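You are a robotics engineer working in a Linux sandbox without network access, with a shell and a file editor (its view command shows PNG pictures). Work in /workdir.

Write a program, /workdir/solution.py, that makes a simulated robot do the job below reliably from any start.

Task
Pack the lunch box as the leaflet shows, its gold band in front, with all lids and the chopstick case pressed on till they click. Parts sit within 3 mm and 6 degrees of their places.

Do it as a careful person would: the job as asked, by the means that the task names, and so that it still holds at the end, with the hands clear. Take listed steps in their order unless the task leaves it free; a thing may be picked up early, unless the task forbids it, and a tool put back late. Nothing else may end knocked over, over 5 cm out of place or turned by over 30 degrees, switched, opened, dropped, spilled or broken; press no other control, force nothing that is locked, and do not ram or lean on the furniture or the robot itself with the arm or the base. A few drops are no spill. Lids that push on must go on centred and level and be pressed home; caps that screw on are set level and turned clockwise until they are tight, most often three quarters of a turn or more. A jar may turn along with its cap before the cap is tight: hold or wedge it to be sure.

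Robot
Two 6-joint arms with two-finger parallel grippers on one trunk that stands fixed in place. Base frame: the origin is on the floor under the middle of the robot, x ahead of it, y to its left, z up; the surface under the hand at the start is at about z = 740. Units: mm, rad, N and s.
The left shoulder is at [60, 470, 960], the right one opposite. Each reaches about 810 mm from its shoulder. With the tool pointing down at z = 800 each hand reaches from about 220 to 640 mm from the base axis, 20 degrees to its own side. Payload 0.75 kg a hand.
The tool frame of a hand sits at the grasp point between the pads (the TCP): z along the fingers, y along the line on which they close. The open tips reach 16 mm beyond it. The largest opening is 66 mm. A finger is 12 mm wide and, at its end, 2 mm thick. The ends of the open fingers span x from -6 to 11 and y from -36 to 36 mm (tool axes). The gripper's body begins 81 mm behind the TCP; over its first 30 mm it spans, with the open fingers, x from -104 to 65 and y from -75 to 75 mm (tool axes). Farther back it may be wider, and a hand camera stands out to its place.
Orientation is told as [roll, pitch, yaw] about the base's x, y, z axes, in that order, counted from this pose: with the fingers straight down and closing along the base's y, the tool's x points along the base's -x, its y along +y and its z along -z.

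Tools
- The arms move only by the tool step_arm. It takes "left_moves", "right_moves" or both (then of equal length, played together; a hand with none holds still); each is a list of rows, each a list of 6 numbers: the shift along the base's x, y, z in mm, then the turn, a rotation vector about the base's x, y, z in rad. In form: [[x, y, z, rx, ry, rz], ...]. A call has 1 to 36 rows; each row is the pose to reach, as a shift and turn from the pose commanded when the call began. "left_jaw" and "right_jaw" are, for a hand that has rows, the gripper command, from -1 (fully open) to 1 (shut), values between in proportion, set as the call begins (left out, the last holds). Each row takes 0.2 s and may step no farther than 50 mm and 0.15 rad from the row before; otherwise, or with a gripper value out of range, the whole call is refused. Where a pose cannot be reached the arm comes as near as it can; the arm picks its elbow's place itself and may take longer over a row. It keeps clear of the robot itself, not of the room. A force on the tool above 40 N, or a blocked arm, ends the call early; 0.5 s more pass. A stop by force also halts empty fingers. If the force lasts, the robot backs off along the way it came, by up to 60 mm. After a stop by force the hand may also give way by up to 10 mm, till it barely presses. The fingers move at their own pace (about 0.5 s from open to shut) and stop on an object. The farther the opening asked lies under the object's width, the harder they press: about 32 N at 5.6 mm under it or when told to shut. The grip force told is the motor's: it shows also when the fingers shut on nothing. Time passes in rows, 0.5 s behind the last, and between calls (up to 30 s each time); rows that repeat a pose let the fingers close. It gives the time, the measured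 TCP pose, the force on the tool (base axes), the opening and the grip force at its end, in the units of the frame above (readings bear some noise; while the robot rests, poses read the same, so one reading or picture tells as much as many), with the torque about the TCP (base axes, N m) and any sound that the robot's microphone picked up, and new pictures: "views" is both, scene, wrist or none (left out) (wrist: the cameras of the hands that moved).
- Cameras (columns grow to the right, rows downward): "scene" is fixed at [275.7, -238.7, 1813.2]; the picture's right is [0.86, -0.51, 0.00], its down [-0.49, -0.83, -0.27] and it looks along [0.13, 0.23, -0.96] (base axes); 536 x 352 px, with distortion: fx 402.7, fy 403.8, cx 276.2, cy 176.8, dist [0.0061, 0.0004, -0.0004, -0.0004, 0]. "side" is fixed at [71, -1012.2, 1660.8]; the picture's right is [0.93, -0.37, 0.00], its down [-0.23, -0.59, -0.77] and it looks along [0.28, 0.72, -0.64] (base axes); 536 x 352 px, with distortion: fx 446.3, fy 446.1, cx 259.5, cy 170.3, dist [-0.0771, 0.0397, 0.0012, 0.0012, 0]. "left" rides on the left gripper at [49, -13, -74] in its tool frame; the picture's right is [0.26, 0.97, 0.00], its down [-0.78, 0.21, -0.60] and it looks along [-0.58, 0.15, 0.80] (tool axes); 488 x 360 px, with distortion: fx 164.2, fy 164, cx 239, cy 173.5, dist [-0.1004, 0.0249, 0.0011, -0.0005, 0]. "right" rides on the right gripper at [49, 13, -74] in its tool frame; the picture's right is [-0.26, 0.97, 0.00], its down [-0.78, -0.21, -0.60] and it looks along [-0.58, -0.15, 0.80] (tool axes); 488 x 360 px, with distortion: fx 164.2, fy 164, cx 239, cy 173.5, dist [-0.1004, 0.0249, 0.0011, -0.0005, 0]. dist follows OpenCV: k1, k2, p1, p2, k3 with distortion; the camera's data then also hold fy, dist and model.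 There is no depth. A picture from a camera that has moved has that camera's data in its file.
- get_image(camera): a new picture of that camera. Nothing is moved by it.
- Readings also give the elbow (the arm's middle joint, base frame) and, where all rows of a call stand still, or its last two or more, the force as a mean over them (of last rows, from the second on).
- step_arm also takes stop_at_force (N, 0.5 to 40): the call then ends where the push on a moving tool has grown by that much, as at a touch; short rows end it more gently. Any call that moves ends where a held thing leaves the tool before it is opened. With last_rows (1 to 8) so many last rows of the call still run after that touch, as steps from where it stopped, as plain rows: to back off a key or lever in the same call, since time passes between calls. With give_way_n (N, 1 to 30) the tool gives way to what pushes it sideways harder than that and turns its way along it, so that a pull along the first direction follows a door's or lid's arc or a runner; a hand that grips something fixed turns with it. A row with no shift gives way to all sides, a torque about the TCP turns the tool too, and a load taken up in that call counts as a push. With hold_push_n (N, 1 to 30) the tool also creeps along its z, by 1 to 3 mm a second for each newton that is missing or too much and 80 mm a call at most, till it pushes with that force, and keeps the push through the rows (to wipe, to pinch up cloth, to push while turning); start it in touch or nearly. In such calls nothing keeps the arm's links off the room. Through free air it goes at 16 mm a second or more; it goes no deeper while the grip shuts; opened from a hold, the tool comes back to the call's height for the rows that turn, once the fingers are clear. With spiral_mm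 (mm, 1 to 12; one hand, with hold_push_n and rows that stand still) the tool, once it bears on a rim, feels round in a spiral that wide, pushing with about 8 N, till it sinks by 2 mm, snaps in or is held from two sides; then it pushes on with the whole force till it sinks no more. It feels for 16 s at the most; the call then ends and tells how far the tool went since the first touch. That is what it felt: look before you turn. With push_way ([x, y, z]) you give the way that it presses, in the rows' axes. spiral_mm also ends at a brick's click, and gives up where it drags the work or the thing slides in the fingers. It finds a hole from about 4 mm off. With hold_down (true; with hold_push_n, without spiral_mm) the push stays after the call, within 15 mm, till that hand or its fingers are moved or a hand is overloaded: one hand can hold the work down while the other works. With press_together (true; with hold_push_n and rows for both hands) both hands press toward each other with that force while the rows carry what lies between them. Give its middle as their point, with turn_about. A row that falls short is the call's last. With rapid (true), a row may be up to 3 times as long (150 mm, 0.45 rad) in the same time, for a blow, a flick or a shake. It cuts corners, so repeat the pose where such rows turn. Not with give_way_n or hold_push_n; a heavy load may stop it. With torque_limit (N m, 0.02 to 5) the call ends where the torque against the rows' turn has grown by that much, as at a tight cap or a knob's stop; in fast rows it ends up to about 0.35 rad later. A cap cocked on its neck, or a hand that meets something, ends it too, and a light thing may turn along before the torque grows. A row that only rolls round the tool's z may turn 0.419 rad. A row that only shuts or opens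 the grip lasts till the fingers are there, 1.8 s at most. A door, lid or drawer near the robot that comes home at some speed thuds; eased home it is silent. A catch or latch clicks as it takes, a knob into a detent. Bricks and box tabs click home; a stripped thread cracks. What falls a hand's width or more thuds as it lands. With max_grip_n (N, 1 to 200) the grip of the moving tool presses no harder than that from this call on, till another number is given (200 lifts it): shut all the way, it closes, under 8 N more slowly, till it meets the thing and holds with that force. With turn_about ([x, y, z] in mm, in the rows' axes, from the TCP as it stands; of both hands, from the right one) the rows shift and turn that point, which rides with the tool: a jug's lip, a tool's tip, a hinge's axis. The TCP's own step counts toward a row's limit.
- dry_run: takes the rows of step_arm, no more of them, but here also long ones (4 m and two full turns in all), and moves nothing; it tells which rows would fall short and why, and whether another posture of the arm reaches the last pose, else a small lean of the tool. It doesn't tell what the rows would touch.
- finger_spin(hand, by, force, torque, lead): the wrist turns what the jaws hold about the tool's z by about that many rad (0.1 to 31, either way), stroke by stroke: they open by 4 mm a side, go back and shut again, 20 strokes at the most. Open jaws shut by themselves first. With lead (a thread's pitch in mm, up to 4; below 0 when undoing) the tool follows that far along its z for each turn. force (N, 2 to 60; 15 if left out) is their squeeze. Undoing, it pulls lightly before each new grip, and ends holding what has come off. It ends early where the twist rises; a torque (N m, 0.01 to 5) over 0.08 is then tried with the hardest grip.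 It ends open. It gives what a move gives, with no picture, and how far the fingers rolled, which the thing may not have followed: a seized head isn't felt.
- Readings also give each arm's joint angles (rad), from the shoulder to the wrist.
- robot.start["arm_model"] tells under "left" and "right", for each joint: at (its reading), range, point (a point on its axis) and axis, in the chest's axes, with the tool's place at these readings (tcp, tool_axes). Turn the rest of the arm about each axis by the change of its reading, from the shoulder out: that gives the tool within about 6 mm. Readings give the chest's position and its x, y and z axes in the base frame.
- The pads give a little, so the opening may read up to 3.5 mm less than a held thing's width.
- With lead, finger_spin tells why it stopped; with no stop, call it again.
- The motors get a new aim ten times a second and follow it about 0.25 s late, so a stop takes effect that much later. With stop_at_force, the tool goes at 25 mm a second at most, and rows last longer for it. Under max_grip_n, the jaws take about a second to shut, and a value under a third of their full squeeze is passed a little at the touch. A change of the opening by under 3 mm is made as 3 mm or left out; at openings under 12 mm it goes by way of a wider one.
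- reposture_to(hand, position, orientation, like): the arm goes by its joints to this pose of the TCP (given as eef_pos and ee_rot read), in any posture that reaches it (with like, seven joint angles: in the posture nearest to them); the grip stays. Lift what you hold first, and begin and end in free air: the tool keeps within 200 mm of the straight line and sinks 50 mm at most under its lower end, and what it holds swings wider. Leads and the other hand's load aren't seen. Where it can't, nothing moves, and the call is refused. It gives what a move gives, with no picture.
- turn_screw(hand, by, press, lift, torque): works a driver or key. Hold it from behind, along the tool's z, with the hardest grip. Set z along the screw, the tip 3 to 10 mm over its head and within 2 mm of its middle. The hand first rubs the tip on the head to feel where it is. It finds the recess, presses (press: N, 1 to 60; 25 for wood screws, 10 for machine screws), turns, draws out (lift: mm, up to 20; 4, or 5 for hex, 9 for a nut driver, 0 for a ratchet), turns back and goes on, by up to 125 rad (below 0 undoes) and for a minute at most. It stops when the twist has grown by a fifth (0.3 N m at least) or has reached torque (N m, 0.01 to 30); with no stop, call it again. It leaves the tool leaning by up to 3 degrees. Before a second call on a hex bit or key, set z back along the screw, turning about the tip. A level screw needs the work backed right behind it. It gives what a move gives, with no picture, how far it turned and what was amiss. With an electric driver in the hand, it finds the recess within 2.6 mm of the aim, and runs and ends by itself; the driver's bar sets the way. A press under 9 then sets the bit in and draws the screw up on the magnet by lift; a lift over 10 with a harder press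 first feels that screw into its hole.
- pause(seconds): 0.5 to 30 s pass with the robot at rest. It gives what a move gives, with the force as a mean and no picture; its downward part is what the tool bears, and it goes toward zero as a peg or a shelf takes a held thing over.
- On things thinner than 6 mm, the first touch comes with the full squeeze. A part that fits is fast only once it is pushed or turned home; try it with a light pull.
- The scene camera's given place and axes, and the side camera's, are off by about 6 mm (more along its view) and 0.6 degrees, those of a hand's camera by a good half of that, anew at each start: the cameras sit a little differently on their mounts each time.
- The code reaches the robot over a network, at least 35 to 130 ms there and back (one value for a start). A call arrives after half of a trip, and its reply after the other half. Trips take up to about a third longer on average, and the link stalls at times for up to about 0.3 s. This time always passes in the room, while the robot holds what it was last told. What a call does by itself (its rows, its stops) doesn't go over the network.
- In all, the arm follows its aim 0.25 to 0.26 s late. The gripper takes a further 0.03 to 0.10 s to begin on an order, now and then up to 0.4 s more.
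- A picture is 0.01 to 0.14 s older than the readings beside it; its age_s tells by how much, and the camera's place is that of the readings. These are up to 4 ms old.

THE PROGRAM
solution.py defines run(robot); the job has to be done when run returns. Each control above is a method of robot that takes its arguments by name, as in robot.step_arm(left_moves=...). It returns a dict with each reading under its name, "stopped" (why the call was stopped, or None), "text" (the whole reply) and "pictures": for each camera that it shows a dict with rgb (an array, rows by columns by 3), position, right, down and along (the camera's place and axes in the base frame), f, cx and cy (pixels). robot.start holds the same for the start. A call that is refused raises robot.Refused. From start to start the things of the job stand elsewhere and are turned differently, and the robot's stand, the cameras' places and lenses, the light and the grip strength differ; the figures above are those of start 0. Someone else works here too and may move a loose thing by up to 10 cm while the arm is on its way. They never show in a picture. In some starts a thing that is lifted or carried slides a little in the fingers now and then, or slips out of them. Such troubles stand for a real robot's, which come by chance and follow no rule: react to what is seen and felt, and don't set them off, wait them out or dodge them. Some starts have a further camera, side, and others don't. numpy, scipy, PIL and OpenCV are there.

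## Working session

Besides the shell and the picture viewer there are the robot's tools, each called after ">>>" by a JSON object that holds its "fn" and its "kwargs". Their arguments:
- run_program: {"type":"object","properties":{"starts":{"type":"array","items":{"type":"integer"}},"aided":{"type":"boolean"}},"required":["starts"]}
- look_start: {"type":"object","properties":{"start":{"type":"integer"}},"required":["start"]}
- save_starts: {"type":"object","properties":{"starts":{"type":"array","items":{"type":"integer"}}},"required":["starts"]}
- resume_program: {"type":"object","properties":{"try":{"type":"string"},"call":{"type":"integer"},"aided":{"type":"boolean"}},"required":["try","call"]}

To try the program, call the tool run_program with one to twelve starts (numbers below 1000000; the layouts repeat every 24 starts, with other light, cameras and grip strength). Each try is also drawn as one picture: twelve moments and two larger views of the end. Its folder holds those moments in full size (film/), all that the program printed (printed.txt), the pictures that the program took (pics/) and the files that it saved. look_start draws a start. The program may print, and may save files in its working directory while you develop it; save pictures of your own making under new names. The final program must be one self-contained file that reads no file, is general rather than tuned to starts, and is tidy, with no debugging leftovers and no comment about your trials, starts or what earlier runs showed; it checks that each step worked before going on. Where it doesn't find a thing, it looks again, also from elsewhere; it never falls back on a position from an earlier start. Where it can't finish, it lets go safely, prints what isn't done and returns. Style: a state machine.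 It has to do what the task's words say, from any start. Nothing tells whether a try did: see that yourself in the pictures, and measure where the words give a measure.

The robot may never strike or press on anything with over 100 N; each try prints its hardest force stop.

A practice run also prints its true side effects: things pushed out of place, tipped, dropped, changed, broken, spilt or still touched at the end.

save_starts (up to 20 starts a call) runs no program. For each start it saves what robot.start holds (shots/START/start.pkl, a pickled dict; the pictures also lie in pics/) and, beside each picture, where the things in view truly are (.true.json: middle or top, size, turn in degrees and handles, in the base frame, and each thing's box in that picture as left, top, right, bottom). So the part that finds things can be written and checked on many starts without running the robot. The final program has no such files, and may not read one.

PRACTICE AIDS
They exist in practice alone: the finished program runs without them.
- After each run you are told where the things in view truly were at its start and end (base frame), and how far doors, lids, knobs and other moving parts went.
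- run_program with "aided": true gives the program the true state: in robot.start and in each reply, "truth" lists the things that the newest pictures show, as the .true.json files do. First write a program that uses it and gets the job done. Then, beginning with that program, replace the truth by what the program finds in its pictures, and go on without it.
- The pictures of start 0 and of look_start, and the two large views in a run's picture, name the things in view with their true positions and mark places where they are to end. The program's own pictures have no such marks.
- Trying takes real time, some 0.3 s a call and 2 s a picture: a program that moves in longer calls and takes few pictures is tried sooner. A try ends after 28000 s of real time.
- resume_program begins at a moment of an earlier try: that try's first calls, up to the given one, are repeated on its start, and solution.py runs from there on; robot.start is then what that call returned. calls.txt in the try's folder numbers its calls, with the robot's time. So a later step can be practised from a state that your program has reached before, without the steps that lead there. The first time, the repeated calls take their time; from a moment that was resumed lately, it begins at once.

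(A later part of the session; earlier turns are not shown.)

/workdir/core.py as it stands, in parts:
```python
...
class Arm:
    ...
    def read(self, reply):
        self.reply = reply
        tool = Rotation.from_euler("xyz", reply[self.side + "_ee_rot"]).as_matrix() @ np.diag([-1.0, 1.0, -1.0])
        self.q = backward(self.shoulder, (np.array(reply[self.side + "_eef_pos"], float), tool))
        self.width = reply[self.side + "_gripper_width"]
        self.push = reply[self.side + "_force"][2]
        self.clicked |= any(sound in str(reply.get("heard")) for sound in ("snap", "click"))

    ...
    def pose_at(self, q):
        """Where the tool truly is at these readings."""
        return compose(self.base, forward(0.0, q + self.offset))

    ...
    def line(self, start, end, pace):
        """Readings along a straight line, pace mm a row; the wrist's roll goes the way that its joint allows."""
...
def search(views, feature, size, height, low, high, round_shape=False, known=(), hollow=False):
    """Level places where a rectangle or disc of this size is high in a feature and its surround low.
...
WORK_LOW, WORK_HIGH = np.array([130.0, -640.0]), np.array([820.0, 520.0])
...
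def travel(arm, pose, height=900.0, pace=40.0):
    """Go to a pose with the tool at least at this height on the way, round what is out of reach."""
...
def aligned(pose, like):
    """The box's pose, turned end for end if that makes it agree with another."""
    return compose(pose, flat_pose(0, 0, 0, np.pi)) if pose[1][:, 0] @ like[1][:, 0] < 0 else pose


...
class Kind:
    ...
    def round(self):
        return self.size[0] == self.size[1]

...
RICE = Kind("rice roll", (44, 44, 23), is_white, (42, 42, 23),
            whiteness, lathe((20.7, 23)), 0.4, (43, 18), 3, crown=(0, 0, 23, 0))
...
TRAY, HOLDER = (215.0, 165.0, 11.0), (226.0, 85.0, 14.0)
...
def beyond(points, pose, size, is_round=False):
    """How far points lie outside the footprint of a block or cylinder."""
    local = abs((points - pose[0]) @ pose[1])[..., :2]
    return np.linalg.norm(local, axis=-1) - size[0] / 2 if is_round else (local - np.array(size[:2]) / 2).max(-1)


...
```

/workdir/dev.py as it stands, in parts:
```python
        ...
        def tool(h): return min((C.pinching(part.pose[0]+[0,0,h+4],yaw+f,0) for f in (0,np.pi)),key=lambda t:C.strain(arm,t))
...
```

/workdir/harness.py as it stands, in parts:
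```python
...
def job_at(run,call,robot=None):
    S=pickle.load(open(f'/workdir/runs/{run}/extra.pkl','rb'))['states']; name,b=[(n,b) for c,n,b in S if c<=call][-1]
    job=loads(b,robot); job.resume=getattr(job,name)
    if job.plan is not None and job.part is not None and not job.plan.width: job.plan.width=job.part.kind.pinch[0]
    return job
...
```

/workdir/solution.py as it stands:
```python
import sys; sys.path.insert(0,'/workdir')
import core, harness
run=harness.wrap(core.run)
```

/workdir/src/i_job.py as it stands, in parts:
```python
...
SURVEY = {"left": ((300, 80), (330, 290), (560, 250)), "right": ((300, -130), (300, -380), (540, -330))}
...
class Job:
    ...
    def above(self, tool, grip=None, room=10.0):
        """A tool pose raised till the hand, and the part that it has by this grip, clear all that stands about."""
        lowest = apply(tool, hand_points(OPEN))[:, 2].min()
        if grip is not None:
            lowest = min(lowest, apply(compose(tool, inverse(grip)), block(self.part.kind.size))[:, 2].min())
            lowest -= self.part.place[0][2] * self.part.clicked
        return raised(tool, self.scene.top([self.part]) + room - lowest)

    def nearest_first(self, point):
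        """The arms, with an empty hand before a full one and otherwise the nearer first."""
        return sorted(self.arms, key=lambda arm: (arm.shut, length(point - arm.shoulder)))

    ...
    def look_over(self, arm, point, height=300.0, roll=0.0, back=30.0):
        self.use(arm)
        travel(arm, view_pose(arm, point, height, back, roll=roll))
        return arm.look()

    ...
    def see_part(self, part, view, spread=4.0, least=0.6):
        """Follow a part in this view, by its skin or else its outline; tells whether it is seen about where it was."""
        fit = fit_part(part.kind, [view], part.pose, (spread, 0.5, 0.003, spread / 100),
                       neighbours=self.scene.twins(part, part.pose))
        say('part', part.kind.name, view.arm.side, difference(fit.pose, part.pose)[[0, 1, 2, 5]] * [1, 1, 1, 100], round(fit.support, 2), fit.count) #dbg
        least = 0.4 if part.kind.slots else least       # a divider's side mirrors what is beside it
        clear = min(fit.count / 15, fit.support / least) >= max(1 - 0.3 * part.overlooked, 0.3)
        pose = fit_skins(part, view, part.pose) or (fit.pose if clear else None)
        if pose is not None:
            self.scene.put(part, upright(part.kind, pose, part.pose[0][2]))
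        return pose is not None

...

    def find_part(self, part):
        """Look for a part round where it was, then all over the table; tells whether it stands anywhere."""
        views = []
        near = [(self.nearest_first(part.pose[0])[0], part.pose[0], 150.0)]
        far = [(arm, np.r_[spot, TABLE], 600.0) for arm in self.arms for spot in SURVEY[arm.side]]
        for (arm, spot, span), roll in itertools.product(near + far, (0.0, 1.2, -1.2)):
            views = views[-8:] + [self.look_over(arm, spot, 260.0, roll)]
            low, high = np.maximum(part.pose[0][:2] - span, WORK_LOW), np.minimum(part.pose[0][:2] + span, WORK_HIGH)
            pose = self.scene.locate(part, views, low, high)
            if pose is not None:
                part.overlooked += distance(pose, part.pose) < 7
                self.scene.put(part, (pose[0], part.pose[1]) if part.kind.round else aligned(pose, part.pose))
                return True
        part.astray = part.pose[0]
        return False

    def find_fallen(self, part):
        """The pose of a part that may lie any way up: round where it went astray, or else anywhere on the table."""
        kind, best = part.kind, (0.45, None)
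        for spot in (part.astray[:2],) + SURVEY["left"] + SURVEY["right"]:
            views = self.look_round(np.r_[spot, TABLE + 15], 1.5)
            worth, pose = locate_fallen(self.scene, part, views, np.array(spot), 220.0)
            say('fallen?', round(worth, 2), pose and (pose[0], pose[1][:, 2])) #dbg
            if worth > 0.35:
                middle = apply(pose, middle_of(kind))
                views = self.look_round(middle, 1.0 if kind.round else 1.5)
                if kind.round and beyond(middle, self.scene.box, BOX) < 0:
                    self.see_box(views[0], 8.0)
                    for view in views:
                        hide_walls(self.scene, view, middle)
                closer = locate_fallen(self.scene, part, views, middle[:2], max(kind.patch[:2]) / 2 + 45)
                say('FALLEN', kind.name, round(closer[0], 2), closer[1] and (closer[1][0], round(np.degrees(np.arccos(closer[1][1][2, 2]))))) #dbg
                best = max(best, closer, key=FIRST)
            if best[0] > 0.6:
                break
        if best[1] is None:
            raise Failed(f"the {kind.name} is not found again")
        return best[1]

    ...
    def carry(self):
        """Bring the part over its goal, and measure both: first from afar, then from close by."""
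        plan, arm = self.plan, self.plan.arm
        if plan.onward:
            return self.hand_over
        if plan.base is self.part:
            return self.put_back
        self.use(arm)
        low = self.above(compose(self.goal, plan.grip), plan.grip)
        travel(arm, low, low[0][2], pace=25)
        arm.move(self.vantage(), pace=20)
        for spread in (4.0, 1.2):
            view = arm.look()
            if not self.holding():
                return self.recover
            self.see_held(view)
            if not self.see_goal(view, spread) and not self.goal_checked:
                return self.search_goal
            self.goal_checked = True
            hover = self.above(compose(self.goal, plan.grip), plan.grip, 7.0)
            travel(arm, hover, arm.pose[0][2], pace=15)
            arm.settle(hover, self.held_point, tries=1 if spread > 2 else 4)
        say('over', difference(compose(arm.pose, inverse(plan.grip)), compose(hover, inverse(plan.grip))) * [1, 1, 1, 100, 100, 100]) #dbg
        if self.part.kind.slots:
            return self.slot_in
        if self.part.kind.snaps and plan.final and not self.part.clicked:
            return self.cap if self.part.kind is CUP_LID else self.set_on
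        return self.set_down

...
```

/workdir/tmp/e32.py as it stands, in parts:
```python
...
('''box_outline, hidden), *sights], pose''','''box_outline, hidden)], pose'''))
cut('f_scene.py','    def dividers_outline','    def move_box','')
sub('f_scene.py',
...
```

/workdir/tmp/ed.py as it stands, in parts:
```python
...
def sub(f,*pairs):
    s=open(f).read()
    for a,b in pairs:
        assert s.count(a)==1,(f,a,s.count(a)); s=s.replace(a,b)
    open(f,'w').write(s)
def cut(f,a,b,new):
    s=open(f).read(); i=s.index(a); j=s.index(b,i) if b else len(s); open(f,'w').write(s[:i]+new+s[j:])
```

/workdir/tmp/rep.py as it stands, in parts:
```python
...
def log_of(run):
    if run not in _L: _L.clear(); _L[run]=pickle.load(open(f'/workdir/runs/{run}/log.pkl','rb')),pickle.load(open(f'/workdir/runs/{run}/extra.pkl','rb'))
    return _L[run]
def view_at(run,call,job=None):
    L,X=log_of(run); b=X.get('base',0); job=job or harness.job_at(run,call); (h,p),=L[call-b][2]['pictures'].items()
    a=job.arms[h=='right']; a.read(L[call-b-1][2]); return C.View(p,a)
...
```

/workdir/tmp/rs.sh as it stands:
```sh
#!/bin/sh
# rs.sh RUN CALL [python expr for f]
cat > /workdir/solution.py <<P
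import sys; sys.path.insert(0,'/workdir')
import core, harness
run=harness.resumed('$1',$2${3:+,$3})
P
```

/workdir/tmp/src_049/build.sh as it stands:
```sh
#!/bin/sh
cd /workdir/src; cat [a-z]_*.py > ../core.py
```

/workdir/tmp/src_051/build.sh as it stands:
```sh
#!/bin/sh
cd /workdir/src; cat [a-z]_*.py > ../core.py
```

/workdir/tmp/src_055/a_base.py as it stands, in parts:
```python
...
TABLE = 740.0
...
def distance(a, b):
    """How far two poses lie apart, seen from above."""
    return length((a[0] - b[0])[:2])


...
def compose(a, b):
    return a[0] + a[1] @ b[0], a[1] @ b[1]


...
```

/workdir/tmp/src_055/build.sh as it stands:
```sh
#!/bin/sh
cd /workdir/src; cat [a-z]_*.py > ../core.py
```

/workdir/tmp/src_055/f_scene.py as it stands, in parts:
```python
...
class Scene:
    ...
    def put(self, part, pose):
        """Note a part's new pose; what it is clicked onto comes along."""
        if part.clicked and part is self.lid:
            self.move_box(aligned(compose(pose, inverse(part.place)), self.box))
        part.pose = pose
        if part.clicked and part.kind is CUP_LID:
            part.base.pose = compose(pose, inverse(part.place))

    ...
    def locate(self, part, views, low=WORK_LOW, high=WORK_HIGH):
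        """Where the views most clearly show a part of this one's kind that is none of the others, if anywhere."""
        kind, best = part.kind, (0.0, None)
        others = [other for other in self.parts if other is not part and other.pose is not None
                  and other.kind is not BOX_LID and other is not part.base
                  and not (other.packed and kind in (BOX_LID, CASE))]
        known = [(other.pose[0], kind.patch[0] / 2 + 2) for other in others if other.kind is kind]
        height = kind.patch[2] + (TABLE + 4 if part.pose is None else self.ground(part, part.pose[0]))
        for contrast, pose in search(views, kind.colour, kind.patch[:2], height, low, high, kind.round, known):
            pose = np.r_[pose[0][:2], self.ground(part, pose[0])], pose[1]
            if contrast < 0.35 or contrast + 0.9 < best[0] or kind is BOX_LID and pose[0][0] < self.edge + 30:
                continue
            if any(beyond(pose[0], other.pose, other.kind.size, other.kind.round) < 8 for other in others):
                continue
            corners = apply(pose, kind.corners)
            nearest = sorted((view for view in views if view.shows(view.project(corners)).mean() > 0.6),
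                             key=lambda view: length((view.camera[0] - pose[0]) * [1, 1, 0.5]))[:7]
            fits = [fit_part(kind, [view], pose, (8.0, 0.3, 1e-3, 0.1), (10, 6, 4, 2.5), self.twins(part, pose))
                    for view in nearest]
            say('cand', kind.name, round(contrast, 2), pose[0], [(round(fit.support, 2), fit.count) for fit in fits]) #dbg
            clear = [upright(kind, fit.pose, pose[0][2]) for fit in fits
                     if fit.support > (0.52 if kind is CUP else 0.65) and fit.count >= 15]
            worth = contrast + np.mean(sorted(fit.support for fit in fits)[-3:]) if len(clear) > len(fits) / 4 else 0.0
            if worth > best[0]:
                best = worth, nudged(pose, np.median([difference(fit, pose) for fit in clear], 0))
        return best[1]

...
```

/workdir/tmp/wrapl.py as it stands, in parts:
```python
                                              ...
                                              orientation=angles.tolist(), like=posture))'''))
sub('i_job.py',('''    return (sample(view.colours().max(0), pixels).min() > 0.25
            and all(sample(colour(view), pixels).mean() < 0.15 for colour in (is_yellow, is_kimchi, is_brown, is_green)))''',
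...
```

```bash
cd /workdir; grep -n "^def mosaic" -A22 src/c_view.py; grep -n "def colours" -B1 -A16 src/c_view.py; cat tmp/rep.py | head -50
```

```text
242:def mosaic(views, feature, points, steepest=0.95):
243-    """A feature's mean at these points over the views that show them from steeply enough above, and where any does."""
244-    total, weights = np.zeros(points.shape[:2], np.float32), np.zeros(points.shape[:2], np.float32)
245-    for view in views:
246-        pixels = view.project(points).astype(np.float32)
247-        rays = points - view.camera[0]
248-        distance = np.linalg.norm(rays, axis=-1)
249-        weight = (view.shows(pixels) & (-rays[..., 2] > np.cos(steepest) * distance)) * (-rays[..., 2] / distance) ** 4
250-        total += weight * cv2.remap(feature(view), pixels[..., 0], pixels[..., 1], cv2.INTER_LINEAR)
251-        weights += weight
252-    return total / (weights + 1e-9), weights > 0
253-
254-
255-def search(views, feature, size, height, low, high, round_shape=False, known=(), hollow=False):
256-    """Level places where a rectangle or disc of this size is high in a feature and its surround low.
257-
258-    Of a hollow one only the rim counts.  known lists (middle, radius) of discs to leave out.
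259-    Gives (contrast, pose) pairs, the best first.
260-    """
261-    gap, cell, steepest = (26.0, 5.0, 1.1) if hollow else (5.0, 3.0, 0.95)
262-    points = grid_points(low, high, cell, height)
263-    values, shown = mosaic(views, feature, points, steepest)
264-    for middle, radius in known:
67-
68:    def colours(self):
69-        """Red, green and blue, with the table at about one in each."""
70-        if "colours" not in self.features:
71-            rgb = cv2.GaussianBlur(self.rgb, (0, 0), 0.6) / self.arm.tint
72-            pale = (np.ptp(rgb, axis=2) < 0.15 * rgb.mean(2)) & (self.hidden == 0)
73-            level = np.clip(np.percentile(np.r_[rgb[pale].mean(1), 150.0], 80), 130.0, 220.0)
74-            self.features["colours"] = np.moveaxis(rgb / level, 2, 0).astype(np.float32)
75-        return self.features["colours"]
76-
77-    def hues(self):
78-        """Logarithms of red over green and of blue over green."""
79-        red, green, blue = self.colours() + 0.025
80-        return np.log(red / green), np.log(blue / green)
81-
82-
83-def polyline(corners, outward, spacing=5.0, trim=2.0):
84-    """Points along straight edges, with their directions and a way out of the body for each."""
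"replay helpers: Views from logs"
import sys; sys.path.insert(0,'/workdir')
import pickle, numpy as np, cv2
import core as C
from geo import save, grid, load
np.set_printoptions(suppress=True,precision=2,linewidth=170)
class Fake:
    def __init__(s,start): s.start=start
def arms_of(start): return {h:C.Arm(Fake(start),h) for h in ('left','right')}
def views_of(run):
    L=pickle.load(open(f'/workdir/runs/{run}/log.pkl','rb')); A=arms_of(L[0][2]); V=[]
    try:
        X=pickle.load(open(f'/workdir/runs/{run}/extra.pkl','rb'))
        for a,c in zip(A.values(),X['cal']):
            a.offset,a.mount=c[:2]
            if len(c)>2: a.base=c[2]
        A['left'].X=X
    except (FileNotFoundError,KeyError): pass
    for i,e in enumerate(L):
        r=e[2]
        if 'left_eef_pos' in r:
            for a in A.values(): a.read(r)
        for c,p in (r.get('pictures') or {}).items():
            if c in A: v=C.View(p,A[c]); v.i=i; V.append(v)
    for a in A.values():
        W=[v for v in V if v.arm is a]
        a.tint=C.tint_of(W[:12])
    return L,A,V
def draw(v,pts=(),k=1,mask=True,gamma=.8):
    im=255*(v.rgb/255)**gamma
    if mask: im[v.hidden>0]=im[v.hidden>0]*.8+[0,0,50]
    im=cv2.resize(im.clip(0,255).astype(np.uint8),None,fx=k,fy=k,interpolation=cv2.INTER_CUBIC)
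    for X,c in pts:
        for u in v.project(np.array(X).reshape(-1,3)): cv2.circle(im,tuple(int(round((x+.5)*k-.5)) for x in u),1 if k>1 else 0,c,-1)
    return im
import harness, builtins
builtins.say=lambda *a: None
_L={}
def log_of(run):
    if run not in _L: _L.clear(); _L[run]=pickle.load(open(f'/workdir/runs/{run}/log.pkl','rb')),pickle.load(open(f'/workdir/runs/{run}/extra.pkl','rb'))
    return _L[run]
def view_at(run,call,job=None):
    L,X=log_of(run); b=X.get('base',0); job=job or harness.job_at(run,call); (h,p),=L[call-b][2]['pictures'].items()
    a=job.arms[h=='right']; a.read(L[call-b-1][2]); return C.View(p,a)
def truth_at(run,call):
    L,X=log_of(run); return L[call-X.get('base',0)][2]['truth']
```

```bash
cd /workdir/tmp; python - <<'P'
from ed import *
cut('i_job.py','    def find_part(self, part):','    def find_fallen(','''    def find_part(self, part):
        """Look for a part round where it was, then all over the table; tells whether it stands anywhere.

        What is glimpsed far from where it was counts only once a look from above bears it out.
        """
        scene, before, views = self.scene, part.pose, []
        near = [(self.nearest_first(before[0])[0], before[0], 150.0)]
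        far = [(arm, np.r_[spot, TABLE], 600.0) for arm in self.arms for spot in SURVEY[arm.side]]
        for (arm, spot, span), slant in itertools.product(near + far, ((0.0, 30.0), (1.2, 130.0), (-1.2, 30.0))):
            views = views[-8:] + [self.look_over(arm, spot, 260.0, *slant)]
            low, high = np.maximum(before[0][:2] - span, WORK_LOW), np.minimum(before[0][:2] + span, WORK_HIGH)
            pose = scene.locate(part, views, low, high)
            if pose is None:
                continue
            scene.put(part, (pose[0], before[1]) if part.kind.round else aligned(pose, before))
            if distance(pose, before) > 120:
                views.append(self.look_over(self.nearest_first(pose[0])[0], pose[0], 260.0, *slant))
                if not self.see_part(part, views[-1], least=0.55):
                    scene.put(part, before)
                    continue
            part.overlooked += distance(pose, before) < 7
            return True
        part.astray = before[0]
        return False

''')
sub('f_scene.py',('''        for contrast, pose in search(views, kind.colour, kind.patch[:2], height, low, high, kind.round, known):
''','''        unmoved = [(0.35, part.pose)] if kind.edible and part.pose else []      # glare on the tray drowns colours
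        for contrast, pose in search(views, kind.colour, kind.patch[:2], height, low, high, kind.round, known) + unmoved:
'''))
sub('i_job.py',('''        travel(arm, low, low[0][2], pace=25)
''','''        height = max(self.above(arm.pose_at(q), plan.grip)[0][2] for q in arm.line(arm.pose, low, 25))
        travel(arm, low, height, pace=25)
'''))
P
cd ..; grep -n "def put" -A12 src/f_scene.py; grep -n "def distance" -A3 src/a_base.py; sh src/build.sh; cd tmp; cat > t1.py <<'P'
from rep import *
builtins.say=print
run='056_start306'; job=harness.job_at(run,817); part=job.part
V=[view_at(run,c,job) for c in (820,823,826)]
for n in (1,2,3): print(n, job.scene.locate(part,V[:n],part.pose[0][:2]-150,part.pose[0][:2]+150))
run='056_start310'; job=harness.job_at(run,366); L,X=log_of(run); arm=job.plan.arm; arm.read(L[366][2]); plan=job.plan
low=job.above(C.compose(job.goal,plan.grip),plan.grip); print(low[0][2],np.round([job.above(arm.pose_at(q),plan.grip)[0][2] for q in arm.line(arm.pose,low,25)]))
P
python t1.py
```

```text
74:    def put(self, part, pose):
75-        """Note a part's new pose; what it is clicked onto comes along."""
76-        if part.clicked and part is self.lid:
77-            self.move_box(aligned(compose(pose, inverse(part.place)), self.box))
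78-        part.pose = pose
79-        if part.clicked and part.kind is CUP_LID:
80-            part.base.pose = compose(pose, inverse(part.place))
81-
82-    def is_in_box(self, part):
83-        return part.kind not in (BOX_LID, CASE) and beyond(part.pose[0], self.box, BOX) < 0
84-
85-    def twins(self, part, pose):
86-        """The parts of the same small kind that stand near this pose, and could blur a part's outline there."""
62:def distance(a, b):
63-    """How far two poses lie apart, seen from above."""
64-    return length((a[0] - b[0])[:2])
65-
cand rice roll 0.44 [404.6  59.3 744. ] [(0.19, 9)]
cand rice roll 0.43 [500.6   2.3 740. ] [(0.2, 10)]
cand rice roll 0.39 [518.6  98.3 744. ] [(0.22, 11)]
cand rice roll 0.37 [464.6  62.3 744. ] [(0.22, 11)]
cand rice roll 0.35 [503.6  62.3 744. ] [(0.63, 32)]
1 None
cand rice roll 0.48 [413.6 131.3 744. ] [(0.12, 6)]
cand rice roll 0.4 [497.6 -75.7 740. ] []
cand rice roll 0.37 [404.6  56.3 744. ] [(0.19, 9), (0.09, 3)]
cand rice roll 0.35 [464.6  59.3 744. ] [(0.21, 11), (0.24, 12)]
cand rice roll 0.35 [503.6  62.3 744. ] [(0.67, 34), (0.63, 32)]
2 (array([504.3,  63.3, 744. ]), array([[ 0.,  1.,  0.],
       [-1.,  0.,  0.],
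       [ 0.,  0.,  1.]]))
cand rice roll 0.36 [500.6   2.3 740. ] [(0.18, 9), (0.18, 9), (0.2, 10)]
cand rice roll 0.35 [506.6 -66.7 740. ] [(0.12, 6), (0.15, 7)]
cand rice roll 0.35 [503.6  62.3 744. ] [(0.67, 34), (0.57, 29), (0.63, 32)]
3 (array([504.3,  63.3, 744. ]), array([[ 0.,  1.,  0.],
       [-1.,  0.,  0.],
       [ 0.,  0.,  1.]]))
850.9512392207325 [854. 857. 860. 863. 865. 867. 868. 869. 870. 870. 870. 869. 868. 867. 865. 863. 860. 857. 854. 851.]
```

```bash
cd /workdir/tmp; python - <<'P'
from ed import *
sub('i_job.py',('''        height = max(self.above(arm.pose_at(q), plan.grip)[0][2] for q in arm.line(arm.pose, low, 25))
        travel(arm, low, height, pace=25)
''','''        on_the_way = map(arm.pose_at, arm.line(arm.pose, low, 25))      # a long part dips an end as the wrist turns
        dip = max(self.above(tool, plan.grip)[0][2] - tool[0][2] for tool in on_the_way)
        say('dip', round(dip, 1)) #dbg
        travel(arm, low, low[0][2] + dip, pace=25)
'''))
sub('f_scene.py',('''        unmoved = [(0.35, part.pose)] if kind.edible and part.pose else []      # glare on the tray drowns colours
        for contrast, pose in search(views, kind.colour, kind.patch[:2], height, low, high, kind.round, known) + unmoved:
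''','''        found = search(views, kind.colour, kind.patch[:2], height, low, high, kind.round, known)
        if kind.edible and part.pose:       # glare on the tray may drown a food's colour where it still lies
            found.append((0.35, part.pose))
        for contrast, pose in found:
'''))
P
cd ..; sh src/build.sh; grep -n "STATE approach rice roll" runs/056_start306/dbg.txt | tail -3; sh tmp/rs.sh 056_start306 814
```

```text
556:[772 1370s] STATE approach rice roll
592:[814 1441s] STATE approach rice roll
632:[838 1485s] STATE approach rice roll
```

>>> {"fn": "resume_program", "kwargs": {"try": "056_start306", "call": 814, "aided": true}}

```text
start 306: the program ran to its end; ended at 2382 s after 570 calls; force stops 0; side effects: none; picture: runs/057_start306/film.png
truly, at the start (base frame, mm): lunch box middle [531.0, -136.0, 767.0], turned -93.0 degrees; long divider middle [667.0, 128.0, 767.0], turned -89.0 degrees; short divider middle [619.0, 127.0, 767.0], turned -89.0 degrees; small croquette middle [413.0, 194.0, 757.0], turned -88.0 degrees; small croquette middle [493.0, 196.0, 757.0], turned -88.0 degrees; chicken bite middle [416.0, 125.0, 760.0], turned -88.0 degrees; chicken bite middle [496.0, 127.0, 760.0], turned -88.0 degrees; rice roll slice middle [417.0, 58.0, 755.0], turned -88.0 degrees; rice roll slice middle [497.0, 60.0, 755.0], turned -88.0 degrees; kimchi cup middle [358.0, -94.0, 754.0], turned 179.0 degrees; kimchi cup middle [348.0, -404.0, 754.0], turned 154.0 degrees; cup lid middle [382.0, -191.0, 745.0], turned 109.0 degrees; cup lid middle [349.0, -292.0, 745.0], turned -91.0 degrees; lunch box lid middle [572.0, -400.0, 757.0], turned -82.0 degrees; chopstick case middle [410.0, -411.0, 749.0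], turned -95.0 degrees; steel food tray middle [455.0, 127.0, 745.0], turned -88.0 degrees
truly, at the end (base frame, mm): lunch box middle [382.0, -107.0, 767.0], turned -102.0 degrees; long divider middle [381.0, -107.0, 767.0], turned -102.0 degrees; short divider middle [382.0, -107.0, 767.0], turned -12.0 degrees; small croquette middle [439.0, -36.0, 757.0], turned -103.0 degrees; small croquette middle [429.0, -86.0, 757.0], turned -101.0 degrees; chicken bite middle [416.0, -144.0, 760.0], turned -101.0 degrees; chicken bite middle [407.0, -196.0, 760.0], turned -101.0 degrees; rice roll slice middle [347.0, -69.0, 755.0], turned -102.0 degrees; rice roll slice middle [357.0, -17.0, 755.0], turned -102.0 degrees; kimchi cup middle [334.0, -128.0, 758.0], turned -148.0 degrees; kimchi cup middle [323.0, -179.0, 758.0], turned -134.0 degrees; cup lid middle [334.0, -128.0, 771.0], turned 140.0 degrees; cup lid middle [323.0, -179.0, 771.0], turned -31.0 degrees; lunch box lid middle [382.0, -107.0, 804.0], turned -102.0 degrees; chopstick case middle [382.0, -107.0, 824.0], turned -102.0 degrees; pizza box lid flap middle [508.0, -580.0, 741.0], turned to 0.0 degrees (shut 90.0, open 0.0)
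truly, parts that move: pizza box lid flap turns from 90 (shut) to 0 (open) degrees: 0 at the start, 0 to 0 on the way, 0 at the end
```

```bash
cd /workdir; grep -v "nudge\|sink\|rock" runs/057_start306/dbg.txt | head -30 | cut -c1-150; grep " dip " runs/057_start306/dbg.txt;  sh tmp/rs.sh 056_start310 351
```

```text
[814 0s] STATE approach rice roll
[814 0s]   short False 166.00507591440353 0.246430434899791
[814 0s] plan left 5.4 [ 0.  0. 18.] 10.0 True
[817 1445s] part rice roll left [ 0.5  0.9 -0.1  0. ] 0.51 26
[817 1445s] STATE search_part rice roll
[820 1448s] cand rice roll 0.46 [401.6  59.3 744. ] []
[820 1448s] cand rice roll 0.45 [503.6   2.3 740. ] [(0.2, 10)]
[820 1448s] cand rice roll 0.38 [464.6  59.3 744. ] [(0.25, 13)]
[820 1448s] cand rice roll 0.35 [503.6  62.3 744. ] [(0.53, 27)]
[823 1454s] cand rice roll 0.45 [401.6 179.3 744. ] [(0.12, 6)]
[823 1454s] cand rice roll 0.39 [470.6 197.3 744. ] [(0.14, 7)]
[823 1454s] cand rice roll 0.38 [500.6   5.3 740. ] [(0.18, 9), (0.21, 10)]
[823 1454s] cand rice roll 0.36 [404.6  53.3 744. ] [(0.12, 5), (0.18, 7)]
[823 1454s] cand rice roll 0.35 [503.6  62.3 744. ] [(0.53, 27), (0.45, 22)]
[826 1460s] cand rice roll 0.49 [401.6 176.3 744. ] [(0.12, 6)]
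[826 1460s] cand rice roll 0.39 [470.6 197.3 744. ] [(0.14, 7)]
[826 1460s] cand rice roll 0.35 [503.6  62.3 744. ] [(0.55, 28), (0.53, 27), (0.45, 22)]
[829 1466s] cand rice roll 0.65 [721.   92.3 740. ] [(0.43, 19), (0.31, 13)]
[829 1466s] cand rice roll 0.52 [721.  -78.7 740. ] [(0.29, 12), (0.33, 14)]
[829 1466s] cand rice roll 0.51 [352.   38.3 740. ] [(0.26, 13)]
[829 1466s] cand rice roll 0.48 [769.  101.3 740. ] [(0.12, 5), (0.05, 2)]
[829 1466s] cand rice roll 0.46 [766.   56.3 740. ] [(0.24, 10), (0.45, 17), (0.57, 12)]
[829 1466s] cand rice roll 0.43 [727.   11.3 740. ] [(0.33, 14), (0.4, 17)]
[829 1466s] cand rice roll 0.36 [400.  182.3 744. ] [(0.1, 5), (0.14, 7)]
[829 1466s] cand rice roll 0.35 [469.  203.3 744. ] [(0.14, 7), (0.11, 5)]
[829 1466s] cand rice roll 0.35 [503.6  62.3 744. ] [(0.55, 28), (0.53, 27), (0.45, 22)]
[832 1471s] cand rice roll 0.65 [721.   92.3 740. ] [(0.43, 19), (0.31, 13), (0.51, 20)]
[832 1471s] cand rice roll 0.52 [721.  -78.7 740. ] [(0.29, 12), (0.33, 14)]
[832 1471s] cand rice roll 0.48 [769.  101.3 740. ] [(0.12, 5), (0.05, 2), (0.45, 17)]
[832 1471s] cand rice roll 0.46 [766.   56.3 740. ] [(0.24, 10), (0.45, 17), (0.57, 12), (0.66, 25)]
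[855 1519s] dip 3.8
[900 1591s] dip 0.1
[1086 1922s] dip 0.0
[1132 1996s] dip 0.0
[1205 2104s] dip 0.3
[1285 2234s] dip 5.2
[1343 2318s] dip 2.1
```

>>> {"fn": "resume_program", "kwargs": {"try": "056_start310", "call": 351, "aided": true}}

```text
start 310: the program ran to its end; ended at 2300 s after 1045 calls; force stops 0; side effects: none; picture: runs/058_start310/film.png
truly, at the start (base frame, mm): lunch box middle [562.0, -126.0, 767.0], turned -94.0 degrees; long divider middle [631.0, 140.0, 767.0], turned -80.0 degrees; short divider middle [583.0, 131.0, 767.0], turned -80.0 degrees; small croquette middle [377.0, 221.0, 757.0], turned -83.0 degrees; small croquette middle [456.0, 231.0, 757.0], turned -83.0 degrees; chicken bite middle [385.0, 153.0, 760.0], turned -83.0 degrees; chicken bite middle [465.0, 162.0, 760.0], turned -83.0 degrees; rice roll slice middle [393.0, 86.0, 755.0], turned -83.0 degrees; rice roll slice middle [473.0, 96.0, 755.0], turned -83.0 degrees; kimchi cup middle [352.0, -110.0, 754.0], turned 65.0 degrees; kimchi cup middle [418.0, -31.0, 754.0], turned 118.0 degrees; cup lid middle [423.0, -110.0, 745.0], turned -96.0 degrees; cup lid middle [362.0, -231.0, 745.0], turned -100.0 degrees; lunch box lid middle [571.0, -396.0, 757.0], turned -82.0 degrees; chopstick case middle [379.0, -426.0, 749.0], turned -71.0 degrees; steel food tray middle [425.0, 159.0, 745.0], turned -83.0 degrees
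truly, at the end (base frame, mm): lunch box middle [375.0, -94.0, 767.0], turned -95.0 degrees; long divider middle [375.0, -94.0, 767.0], turned -95.0 degrees; short divider middle [375.0, -93.0, 767.0], turned -5.0 degrees; small croquette middle [420.0, -68.0, 757.0], turned -95.0 degrees; small croquette middle [425.0, -17.0, 757.0], turned -96.0 degrees; chicken bite middle [415.0, -130.0, 760.0], turned -96.0 degrees; chicken bite middle [410.0, -179.0, 760.0], turned -95.0 degrees; rice roll slice middle [336.0, -59.0, 755.0], turned -95.0 degrees; rice roll slice middle [341.0, -8.0, 755.0], turned -95.0 degrees; kimchi cup middle [331.0, -119.0, 758.0], turned 111.0 degrees; kimchi cup middle [326.0, -170.0, 758.0], turned 163.0 degrees; cup lid middle [331.0, -119.0, 771.0], turned -7.0 degrees; cup lid middle [326.0, -170.0, 771.0], turned -85.0 degrees; lunch box lid middle [375.0, -94.0, 804.0], turned -95.0 degrees; chopstick case middle [375.0, -94.0, 824.0], turned 85.0 degrees; steel food tray middle [425.0, 159.0, 745.0], turned -83.0 degrees
truly, parts that move: pizza box lid flap turns from 90 (shut) to 0 (open) degrees: 0 at the start, 0 to 0 on the way, 0 at the end
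```

```bash
cd /workdir; grep " dip \|PLACED\|FAILED\|search" runs/058_start310/dbg.txt | cut -c1-120
```

```text
[366 676s] dip 21.7
[413 749s] PLACED short divider [0.2 0.6 0. ] 179.9 False None
[436 787s] dip 1.1
[479 852s] dip 0.8
[505 892s] PLACED croquette [ 1.  -0.5  0. ] 0.0 False None
[527 929s] dip 1.6
[556 976s] PLACED croquette [ 2.2 -2.1  0. ] 2.3 False is 3.1 mm and 2 degrees off its place
[606 1044s] PLACED croquette [1.2 0.4 0. ] 1.3 False None
[628 1083s] dip 2.0
[662 1144s] dip 1.0
[688 1183s] PLACED chicken bite [-2.1 -0.6  0. ] 1.9 False is 2.2 mm and 2 degrees off its place
[718 1228s] PLACED chicken bite [ 1.  -0.1  0. ] 0.3 False None
[738 1263s] dip 1.1
[773 1326s] dip 1.2
[796 1362s] PLACED chicken bite [-0.7 -1.   0. ] 1.1 False None
[816 1397s] dip 2.1
[840 1437s] PLACED rice roll [-0.7 -0.1  0. ] 0.5 False None
[859 1470s] dip 0.5
[885 1509s] PLACED rice roll [0.8 1.2 0. ] 2.2 False is 1.5 mm and 2 degrees off its place
[913 1552s] PLACED rice roll [-0.8 -0.   0. ] 0.2 False None
[930 1580s] dip 1.0
[959 1626s] PLACED kimchi cup [-2.1  0.6  0. ] 4.9 False is 2.2 mm and 0 degrees off its place
[983 1663s] PLACED kimchi cup [-0.6  0.4  0. ] 5.5 False None
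[999 1688s] dip 0.3
[1025 1732s] PLACED kimchi cup [-0.6 -0.3  0. ] 5.2 False None
[1041 1756s] dip -0.0
[1095 1831s] PLACED cup lid [-1.2  0.4  0. ] 0.3 True None
[1113 1859s] dip 0.7
[1164 1935s] PLACED cup lid [-0.9 -0.2  1.5] 0.1 False is not clicked home
[1177 1958s] dip -0.0
[1228 2030s] PLACED cup lid [-0.1 -0.4  0. ] 5.1 True None
[1265 2093s] PLACED chicken bite [ 1.5 -0.   0. ] 1.0 False None
[1293 2144s] dip 3.2
[1331 2194s] PLACED box lid [0. 0. 0.] 180.0 True None
[1350 2228s] dip 0.0
[1394 2294s] PLACED chopstick case [0.2 0.1 0. ] 179.8 True None
```

```bash
cd /workdir; grep -v "nudge\|sink\|rock" runs/057_start306/dbg.txt | sed -n 31,52p | cut -c1-150; echo; awk '/^\[1113 /,/^\[1231 /' runs/058_start310/dbg.txt | cut -c1-130 | grep -v "fits\|^.*box right" | head -70
```

```text
[832 1471s] cand rice roll 0.43 [727.   11.3 740. ] [(0.33, 14), (0.4, 17), (0.44, 17)]
[832 1471s] cand rice roll 0.38 [319.   50.3 740. ] [(0.24, 12), (0.27, 13)]
[832 1471s] cand rice roll 0.37 [310.  227.3 740. ] [(0.25, 7)]
[832 1471s] cand rice roll 0.35 [503.6  62.3 744. ] [(0.55, 28), (0.53, 27), (0.45, 22), (1.0, 43)]
[835 1478s] cand rice roll 0.65 [721.   92.3 740. ] [(0.43, 19), (0.31, 13), (0.51, 20)]
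[835 1478s] cand rice roll 0.52 [721.  -78.7 740. ] [(0.29, 12), (0.33, 14)]
[835 1478s] cand rice roll 0.48 [769.  101.3 740. ] [(0.12, 5), (0.05, 2), (0.45, 17)]
[835 1478s] cand rice roll 0.46 [766.   56.3 740. ] [(0.24, 10), (0.45, 17), (0.57, 12), (0.66, 25)]
[835 1478s] cand rice roll 0.43 [727.   11.3 740. ] [(0.33, 14), (0.4, 17), (0.44, 17)]
[835 1478s] cand rice roll 0.41 [319.   47.3 740. ] [(0.24, 12), (0.24, 12), (0.23, 11)]
[835 1478s] cand rice roll 0.37 [310.  227.3 740. ] [(0.25, 7)]
[835 1478s] cand rice roll 0.35 [503.6  62.3 744. ] [(0.55, 28), (0.53, 27), (0.45, 22), (0.93, 42), (1.0, 43)]
[835 1478s] STATE next_step rice roll
[835 1478s] STATE approach rice roll
[835 1478s]   short False 165.6817164580787 0.246430434899791
[835 1478s] plan left 5.2 [ 0.  0. 18.] 10.0 True
[838 1484s] part rice roll left [ 1.1 -0.3 -0.1 -0. ] 0.56 28
[841 1490s] part rice roll left [ 0.9 -0.8 -0.3 -0. ] 0.7 35
[844 1499s] part rice roll left [-0.8 -0.6 -0.4 -0. ] 0.74 37
[844 1499s]   skin rice roll [ 0.6 -0.8  0.1 -0.  -0. ] 0.99
[844 1499s] STATE take rice roll
[847 1502s] part rice roll left [ 0.1 -0.2 -0.1  0. ] 0.79 38

[1113 1859s] STATE carry cup lid
[1113 1859s] dip 0.7
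[1117 1867s] held [-0.4 -0.7 -0.6 -0.   0.  -0. ] (1.0, 20) 46.5
[1117 1867s] part kimchi cup right [ 0.1  1.2 -0.3 -0. ] 0.83 39
[1121 1874s] held [0. 0. 0. 0. 0. 0.] (0.86, 6) 46.5
[1121 1874s] part kimchi cup right [ 0.1 -1.6 -0.   0. ] 0.57 4
[1126 1885s] over [-0.1 -0.2 -0.7  0.1  0.1 -0.2]
[1126 1885s] STATE cap cup lid
[1127 1887s]   nudge [ 1.5 -0.3  0. ] 9.8 4.0
[1128 1888s]   nudge [1.5 0.8 0.1] 8.3 3.3
[1129 1889s]   nudge [ 0.8 -0.4 -0. ] 8.1 1.9
[1130 1890s]   nudge [-0.4  0.  -0. ] 7.9 1.4
[1131 1891s]   sink 1.5 [-1.2  0.1 -1.7] [0.3, -0.3, 3.7] 46.5
[1132 1892s]   sink 3.0 [-1.3  0.  -2. ] [1.2, 0.4, 4.8] 46.5
[1133 1893s]   sink 4.5 [-1.5 -0.1 -2.4] [-1.4, -1.7, 3.5] 46.5
[1134 1894s]   sink 6.0 [-2.  -0.8 -3.7] [-1.8, -0.7, 2.9] 46.5
[1135 1895s]   sink 7.5 [-1.9 -0.3 -4.7] [1.1, 2.5, 5.2] 46.5
[1136 1896s]   sink 9.0 [-1.6  0.  -5.2] [1.1, 2.1, 6.4] 46.5
[1136 1896s] down [-0.4  0.4  3.8 -0.  -0.9  0.1] 6.4
[1136 1896s]   nudge [ 0.5 -2.3  0. ] 3.8 6.4
[1137 1897s]   nudge [ 0.6 -2.2 -0.2] 3.5 6.9
[1138 1898s]   nudge [ 0.9  0.1 -0.5] 2.0 6.1
[1139 1899s]   nudge [0.6 0.6 0.2] 2.0 6.4
[1139 1899s] STATE release cup lid
[1143 1905s] STATE press cup lid
[1145 1906s] part cup lid right [-0.   1.1  0.3 -0. ] 1.0 30
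[1150 1916s]   nudge [0.8 0.7 0.2] 7.1 3.5
[1151 1917s]   nudge [0.9 0.8 0.2] 6.9 3.3
[1152 1918s]   nudge [0.6 0.4 0.2] 5.9 3.7
[1153 1919s]   sink 1.5 [-1.3 -1.2 -2.2] [-0.3, -0.9, 3.2] 0.0
[1154 1920s]   sink 3.0 [-1.3 -1.3 -2.3] [-0.7, -1.6, 3.6] 0.0
[1155 1921s]   sink 4.5 [-1.1 -0.8 -2.7] [-1.5, -1.5, 6.9] 0.0
[1156 1922s]   sink 6.0 [-1.  -0.8 -2.6] [-3.9, -4.9, 10.0] 0.0
[1156 1922s] contact [-0.3  0.2  3.4] 10.0
[1156 1922s] pressed [-0.3  0.2  3.4] 10.0
[1159 1927s] STATE inspect cup lid
[1164 1935s] part cup lid right [ 0.2  0.4  0.3 -0. ] 0.97 28
[1164 1935s] part cup lid right [-0.5 -1.1  0.   0. ] 0.97 32
[1164 1935s] spots cup lid [-1.5  0. ] [-0.4 -0.4]
[1164 1935s] PLACED cup lid [-0.9 -0.2  1.5] 0.1 False is not clicked home
[1164 1935s] STATE next_step cup lid
[1164 1935s] STATE approach cup lid
[1164 1935s]   short False 0.9297909493071748 0.0
[1164 1935s] plan right 2.6 [0. 0. 7.] 0.0 True
[1167 1941s] part cup lid right [ 0.5  0.9  0.2 -0. ] 0.93 27
[1167 1941s] STATE take cup lid
[1170 1944s] part cup lid right [ 0.1 -0.4  0.3 -0. ] 1.0 27
[1174 1952s]   nudge [ 0.3 -0.2 -0.2] 1.6 3.1
[1175 1955s] gripped 46.3 7.9 [-0.1  0.3  1.3  0.3  0.3 -0.2]
[1177 1958s] STATE carry cup lid
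[1177 1958s] dip -0.0
[1181 1963s] held [ 2.3 -0.3 -0.5 -0.  -0.  -0. ] (1.0, 20) 46.3
[1181 1963s] part kimchi cup right [-1.1 -0.1 -0.3  0. ] 0.81 35
[1185 1969s] held [0. 0. 0. 0. 0. 0.] (0.9, 9) 46.3
[1185 1969s] part kimchi cup right [0. 0. 0. 0.] 0.0 0
[1187 1974s] over [ 0.3 -0.4 -0.2 -0.1 -0.1  0.1]
[1187 1974s] STATE cap cup lid
[1188 1976s]   nudge [-0.6  0.9 -0. ] 9.0 2.2
[1189 1977s]   nudge [ 0.3  0.4 -0. ] 8.7 3.0
[1190 1978s]   sink 1.5 [ 0.8  0.5 -1.3] [1.1, 1.4, 3.8] 46.3
[1191 1979s]   sink 3.0 [ 0.4  0.2 -3.3] [1.8, 1.1, 4.5] 46.3
[1192 1980s]   sink 4.5 [ 0.3  0.1 -4.8] [0.1, -1.4, 3.2] 46.3
[1193 1981s]   sink 6.0 [ 0.4 -0.6 -6.8] [-1.7, -1.9, 3.8] 46.3
[1193 1981s] down [-0.3 -1.3  2.2 -0.3  0.5  0.1] 3.8
[1193 1981s]   nudge [1.5 1.4 0. ] 2.2 3.8
[1194 1982s]   nudge [ 0.8  0.6 -0.2] 1.5 2.9
[1195 1983s]   nudge [ 0.8  0.5 -0.2] 1.4 2.3
[1196 1984s]   nudge [ 0.8  0.5 -0.2] 1.2 2.7
[1196 1984s] STATE release cup lid
[1200 1990s] STATE press cup lid
```

```bash
cd /workdir/runs; for r in 056_* 057_* 058_*; do awk -v r=$r '/STATE cap cup lid/{on=1;d="";n=""} on&&/ down /{d=$0} on&&/nudge/{n=$0} on&&/STATE try_again/{on=0; print r, "AGAIN", d} on&&/STATE release/{on=0; getline x; sub(/.* down /,"",d); sub(/.*nudge /,"",n); printf "%s %s %s | %s", r, (x ~ /snap/ ? "EARLY" : "     "), d, n; w=1} w&&/PLACED/{w=0; sub(/.*PLACED cup lid/,""); print " ->",$0}' $r/dbg.txt; done | cut -c1-170
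```

```text
056_start304       [ 0.5  0.9  3.9  0.7 -0.7  0.5] 4.9 | [ 0.7 -0.6 -0. ] 2.9 1.1 ->  [0.1 0.2 0. ] 0.3 True None
056_start304       [ 0.1  0.1  2.5  0.1 -0.7 -0.8] 3.7 | [ 0.1 -0.6  0. ] 2.5 3.7 ->  [-1.   1.1  0. ] 0.2 True None
056_start305       [-0.6 -1.2  1.3 -0.9  0.2 -0.2] 3.3 | [ 0.1 -0.9  0. ] 0.9 2.1 ->  [-1.   0.2  0. ] 0.1 True None
056_start305       [-0.7 -0.8  2.6 -0.4  0.2 -0.2] 3.0 | [-0.3 -0.5  0. ] 2.0 1.3 ->  [-1.5  1.3  0. ] 0.0 True is 2.0 mm and 0 degrees off its place
056_start307       [-2.  -2.3  2.1 -1.5  0.8  0.1] 1.6 | [0.6 0.4 0.2] 1.1 0.6 ->  [-0.9  0.7  0. ] 0.1 True None
056_start307       [-0.2  0.   1.8 -0.7 -0.1  0.2] 2.2 | [0.4 0.7 0.2] 0.9 3.0 ->  [0.9 0.2 0. ] 0.1 True None
056_start308       [ 0.4  0.6  4.   0.3 -0.9  0.2] 3.8 | [ 0.1 -0.3  0.2] 1.7 3.3 ->  [-0.7  0.6  0. ] 0.1 True None
056_start308       [-0.1  0.2  3.9  0.1 -0.  -0.1] 3.3 | [-0.5  0.2  0.2] 3.6 2.4 ->  [ 2.  -0.4  0. ] 0.2 True is 2.0 mm and 0 degrees off its place
056_start309       [ 0.5  0.5  2.5  0.2 -0.8  0.4] 3.5 | [-0.3 -0.4  0. ] 2.3 4.3 ->  [-1.   0.8  0. ] 0.0 True None
056_start309       [-1.  -0.4  4.2 -0.2 -0.8  1.1] 8.4 | [ 0.5 -0.4 -0.2] 4.2 7.5 ->  [-0.3 -0.2  0. ] 0.6 True None
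056_start311       [-0.2  0.3  3.5 -0.1 -0.4  0.1] 5.2 | [ 0.5 -1.9 -0.2] 2.6 4.2 ->  [-1.8  2.   0. ] 0.1 True is 2.7 mm and 0 degrees off its place
056_start311       [ 0.  -0.2  3.5 -0.5 -0.8 -0.6] 2.8 | [ 0.1 -0.1  0.3] 2.1 2.2 ->  [ 1.3 -0.9  0. ] 0.1 True is 1.6 mm and 0 degrees off its place
057_start306       [-1.6 -1.5  1.5 -0.8  1.  -0.3] 2.9 | [ 0.2 -1.1 -0. ] 1.1 3.3 ->  [-0.2 -0.3  0. ] 0.1 True None
057_start306       [-1.4 -1.4  2.4 -0.5  0.7 -0.3] 4.8 | [ 0.3 -0.8  0. ] 1.8 3.4 ->  [ 0.1 -0.5  0. ] 0.1 True None
058_start310       [-0.4 -0.9  1.7 -0.8  0.5 -0.7] 3.8 | [ 0.3 -0.1  0. ] 1.7 3.8 ->  [-1.2  0.4  0. ] 0.3 True None
058_start310       [-0.4  0.4  3.8 -0.  -0.9  0.1] 6.4 | [0.6 0.6 0.2] 2.0 6.4 ->  [-0.9 -0.2  1.5] 0.1 False is not clicked home
058_start310       [-0.3 -1.3  2.2 -0.3  0.5  0.1] 3.8 | [ 0.8  0.5 -0.2] 1.2 2.7 ->  [-0.1 -0.4  0. ] 5.1 True None
```

```bash
cd /workdir/tmp; python - <<'P'
from ed import *
sub('i_job.py',('''        least = 0.4 if part.kind.slots else least       # a divider's side mirrors what is beside it
''','''        if part.kind.slots or part.kind is RICE and beyond(part.pose[0], self.scene.tray, TRAY) < 0:
            least = 0.4         # a divider's side mirrors what is beside it, and the tray can glare as white as rice
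'''))
P
cd ..; sh src/build.sh; cp tmp/dev_solution.py solution.py; python -c "import core"; cp -r src tmp/src_058
```

```text
(no output)
```

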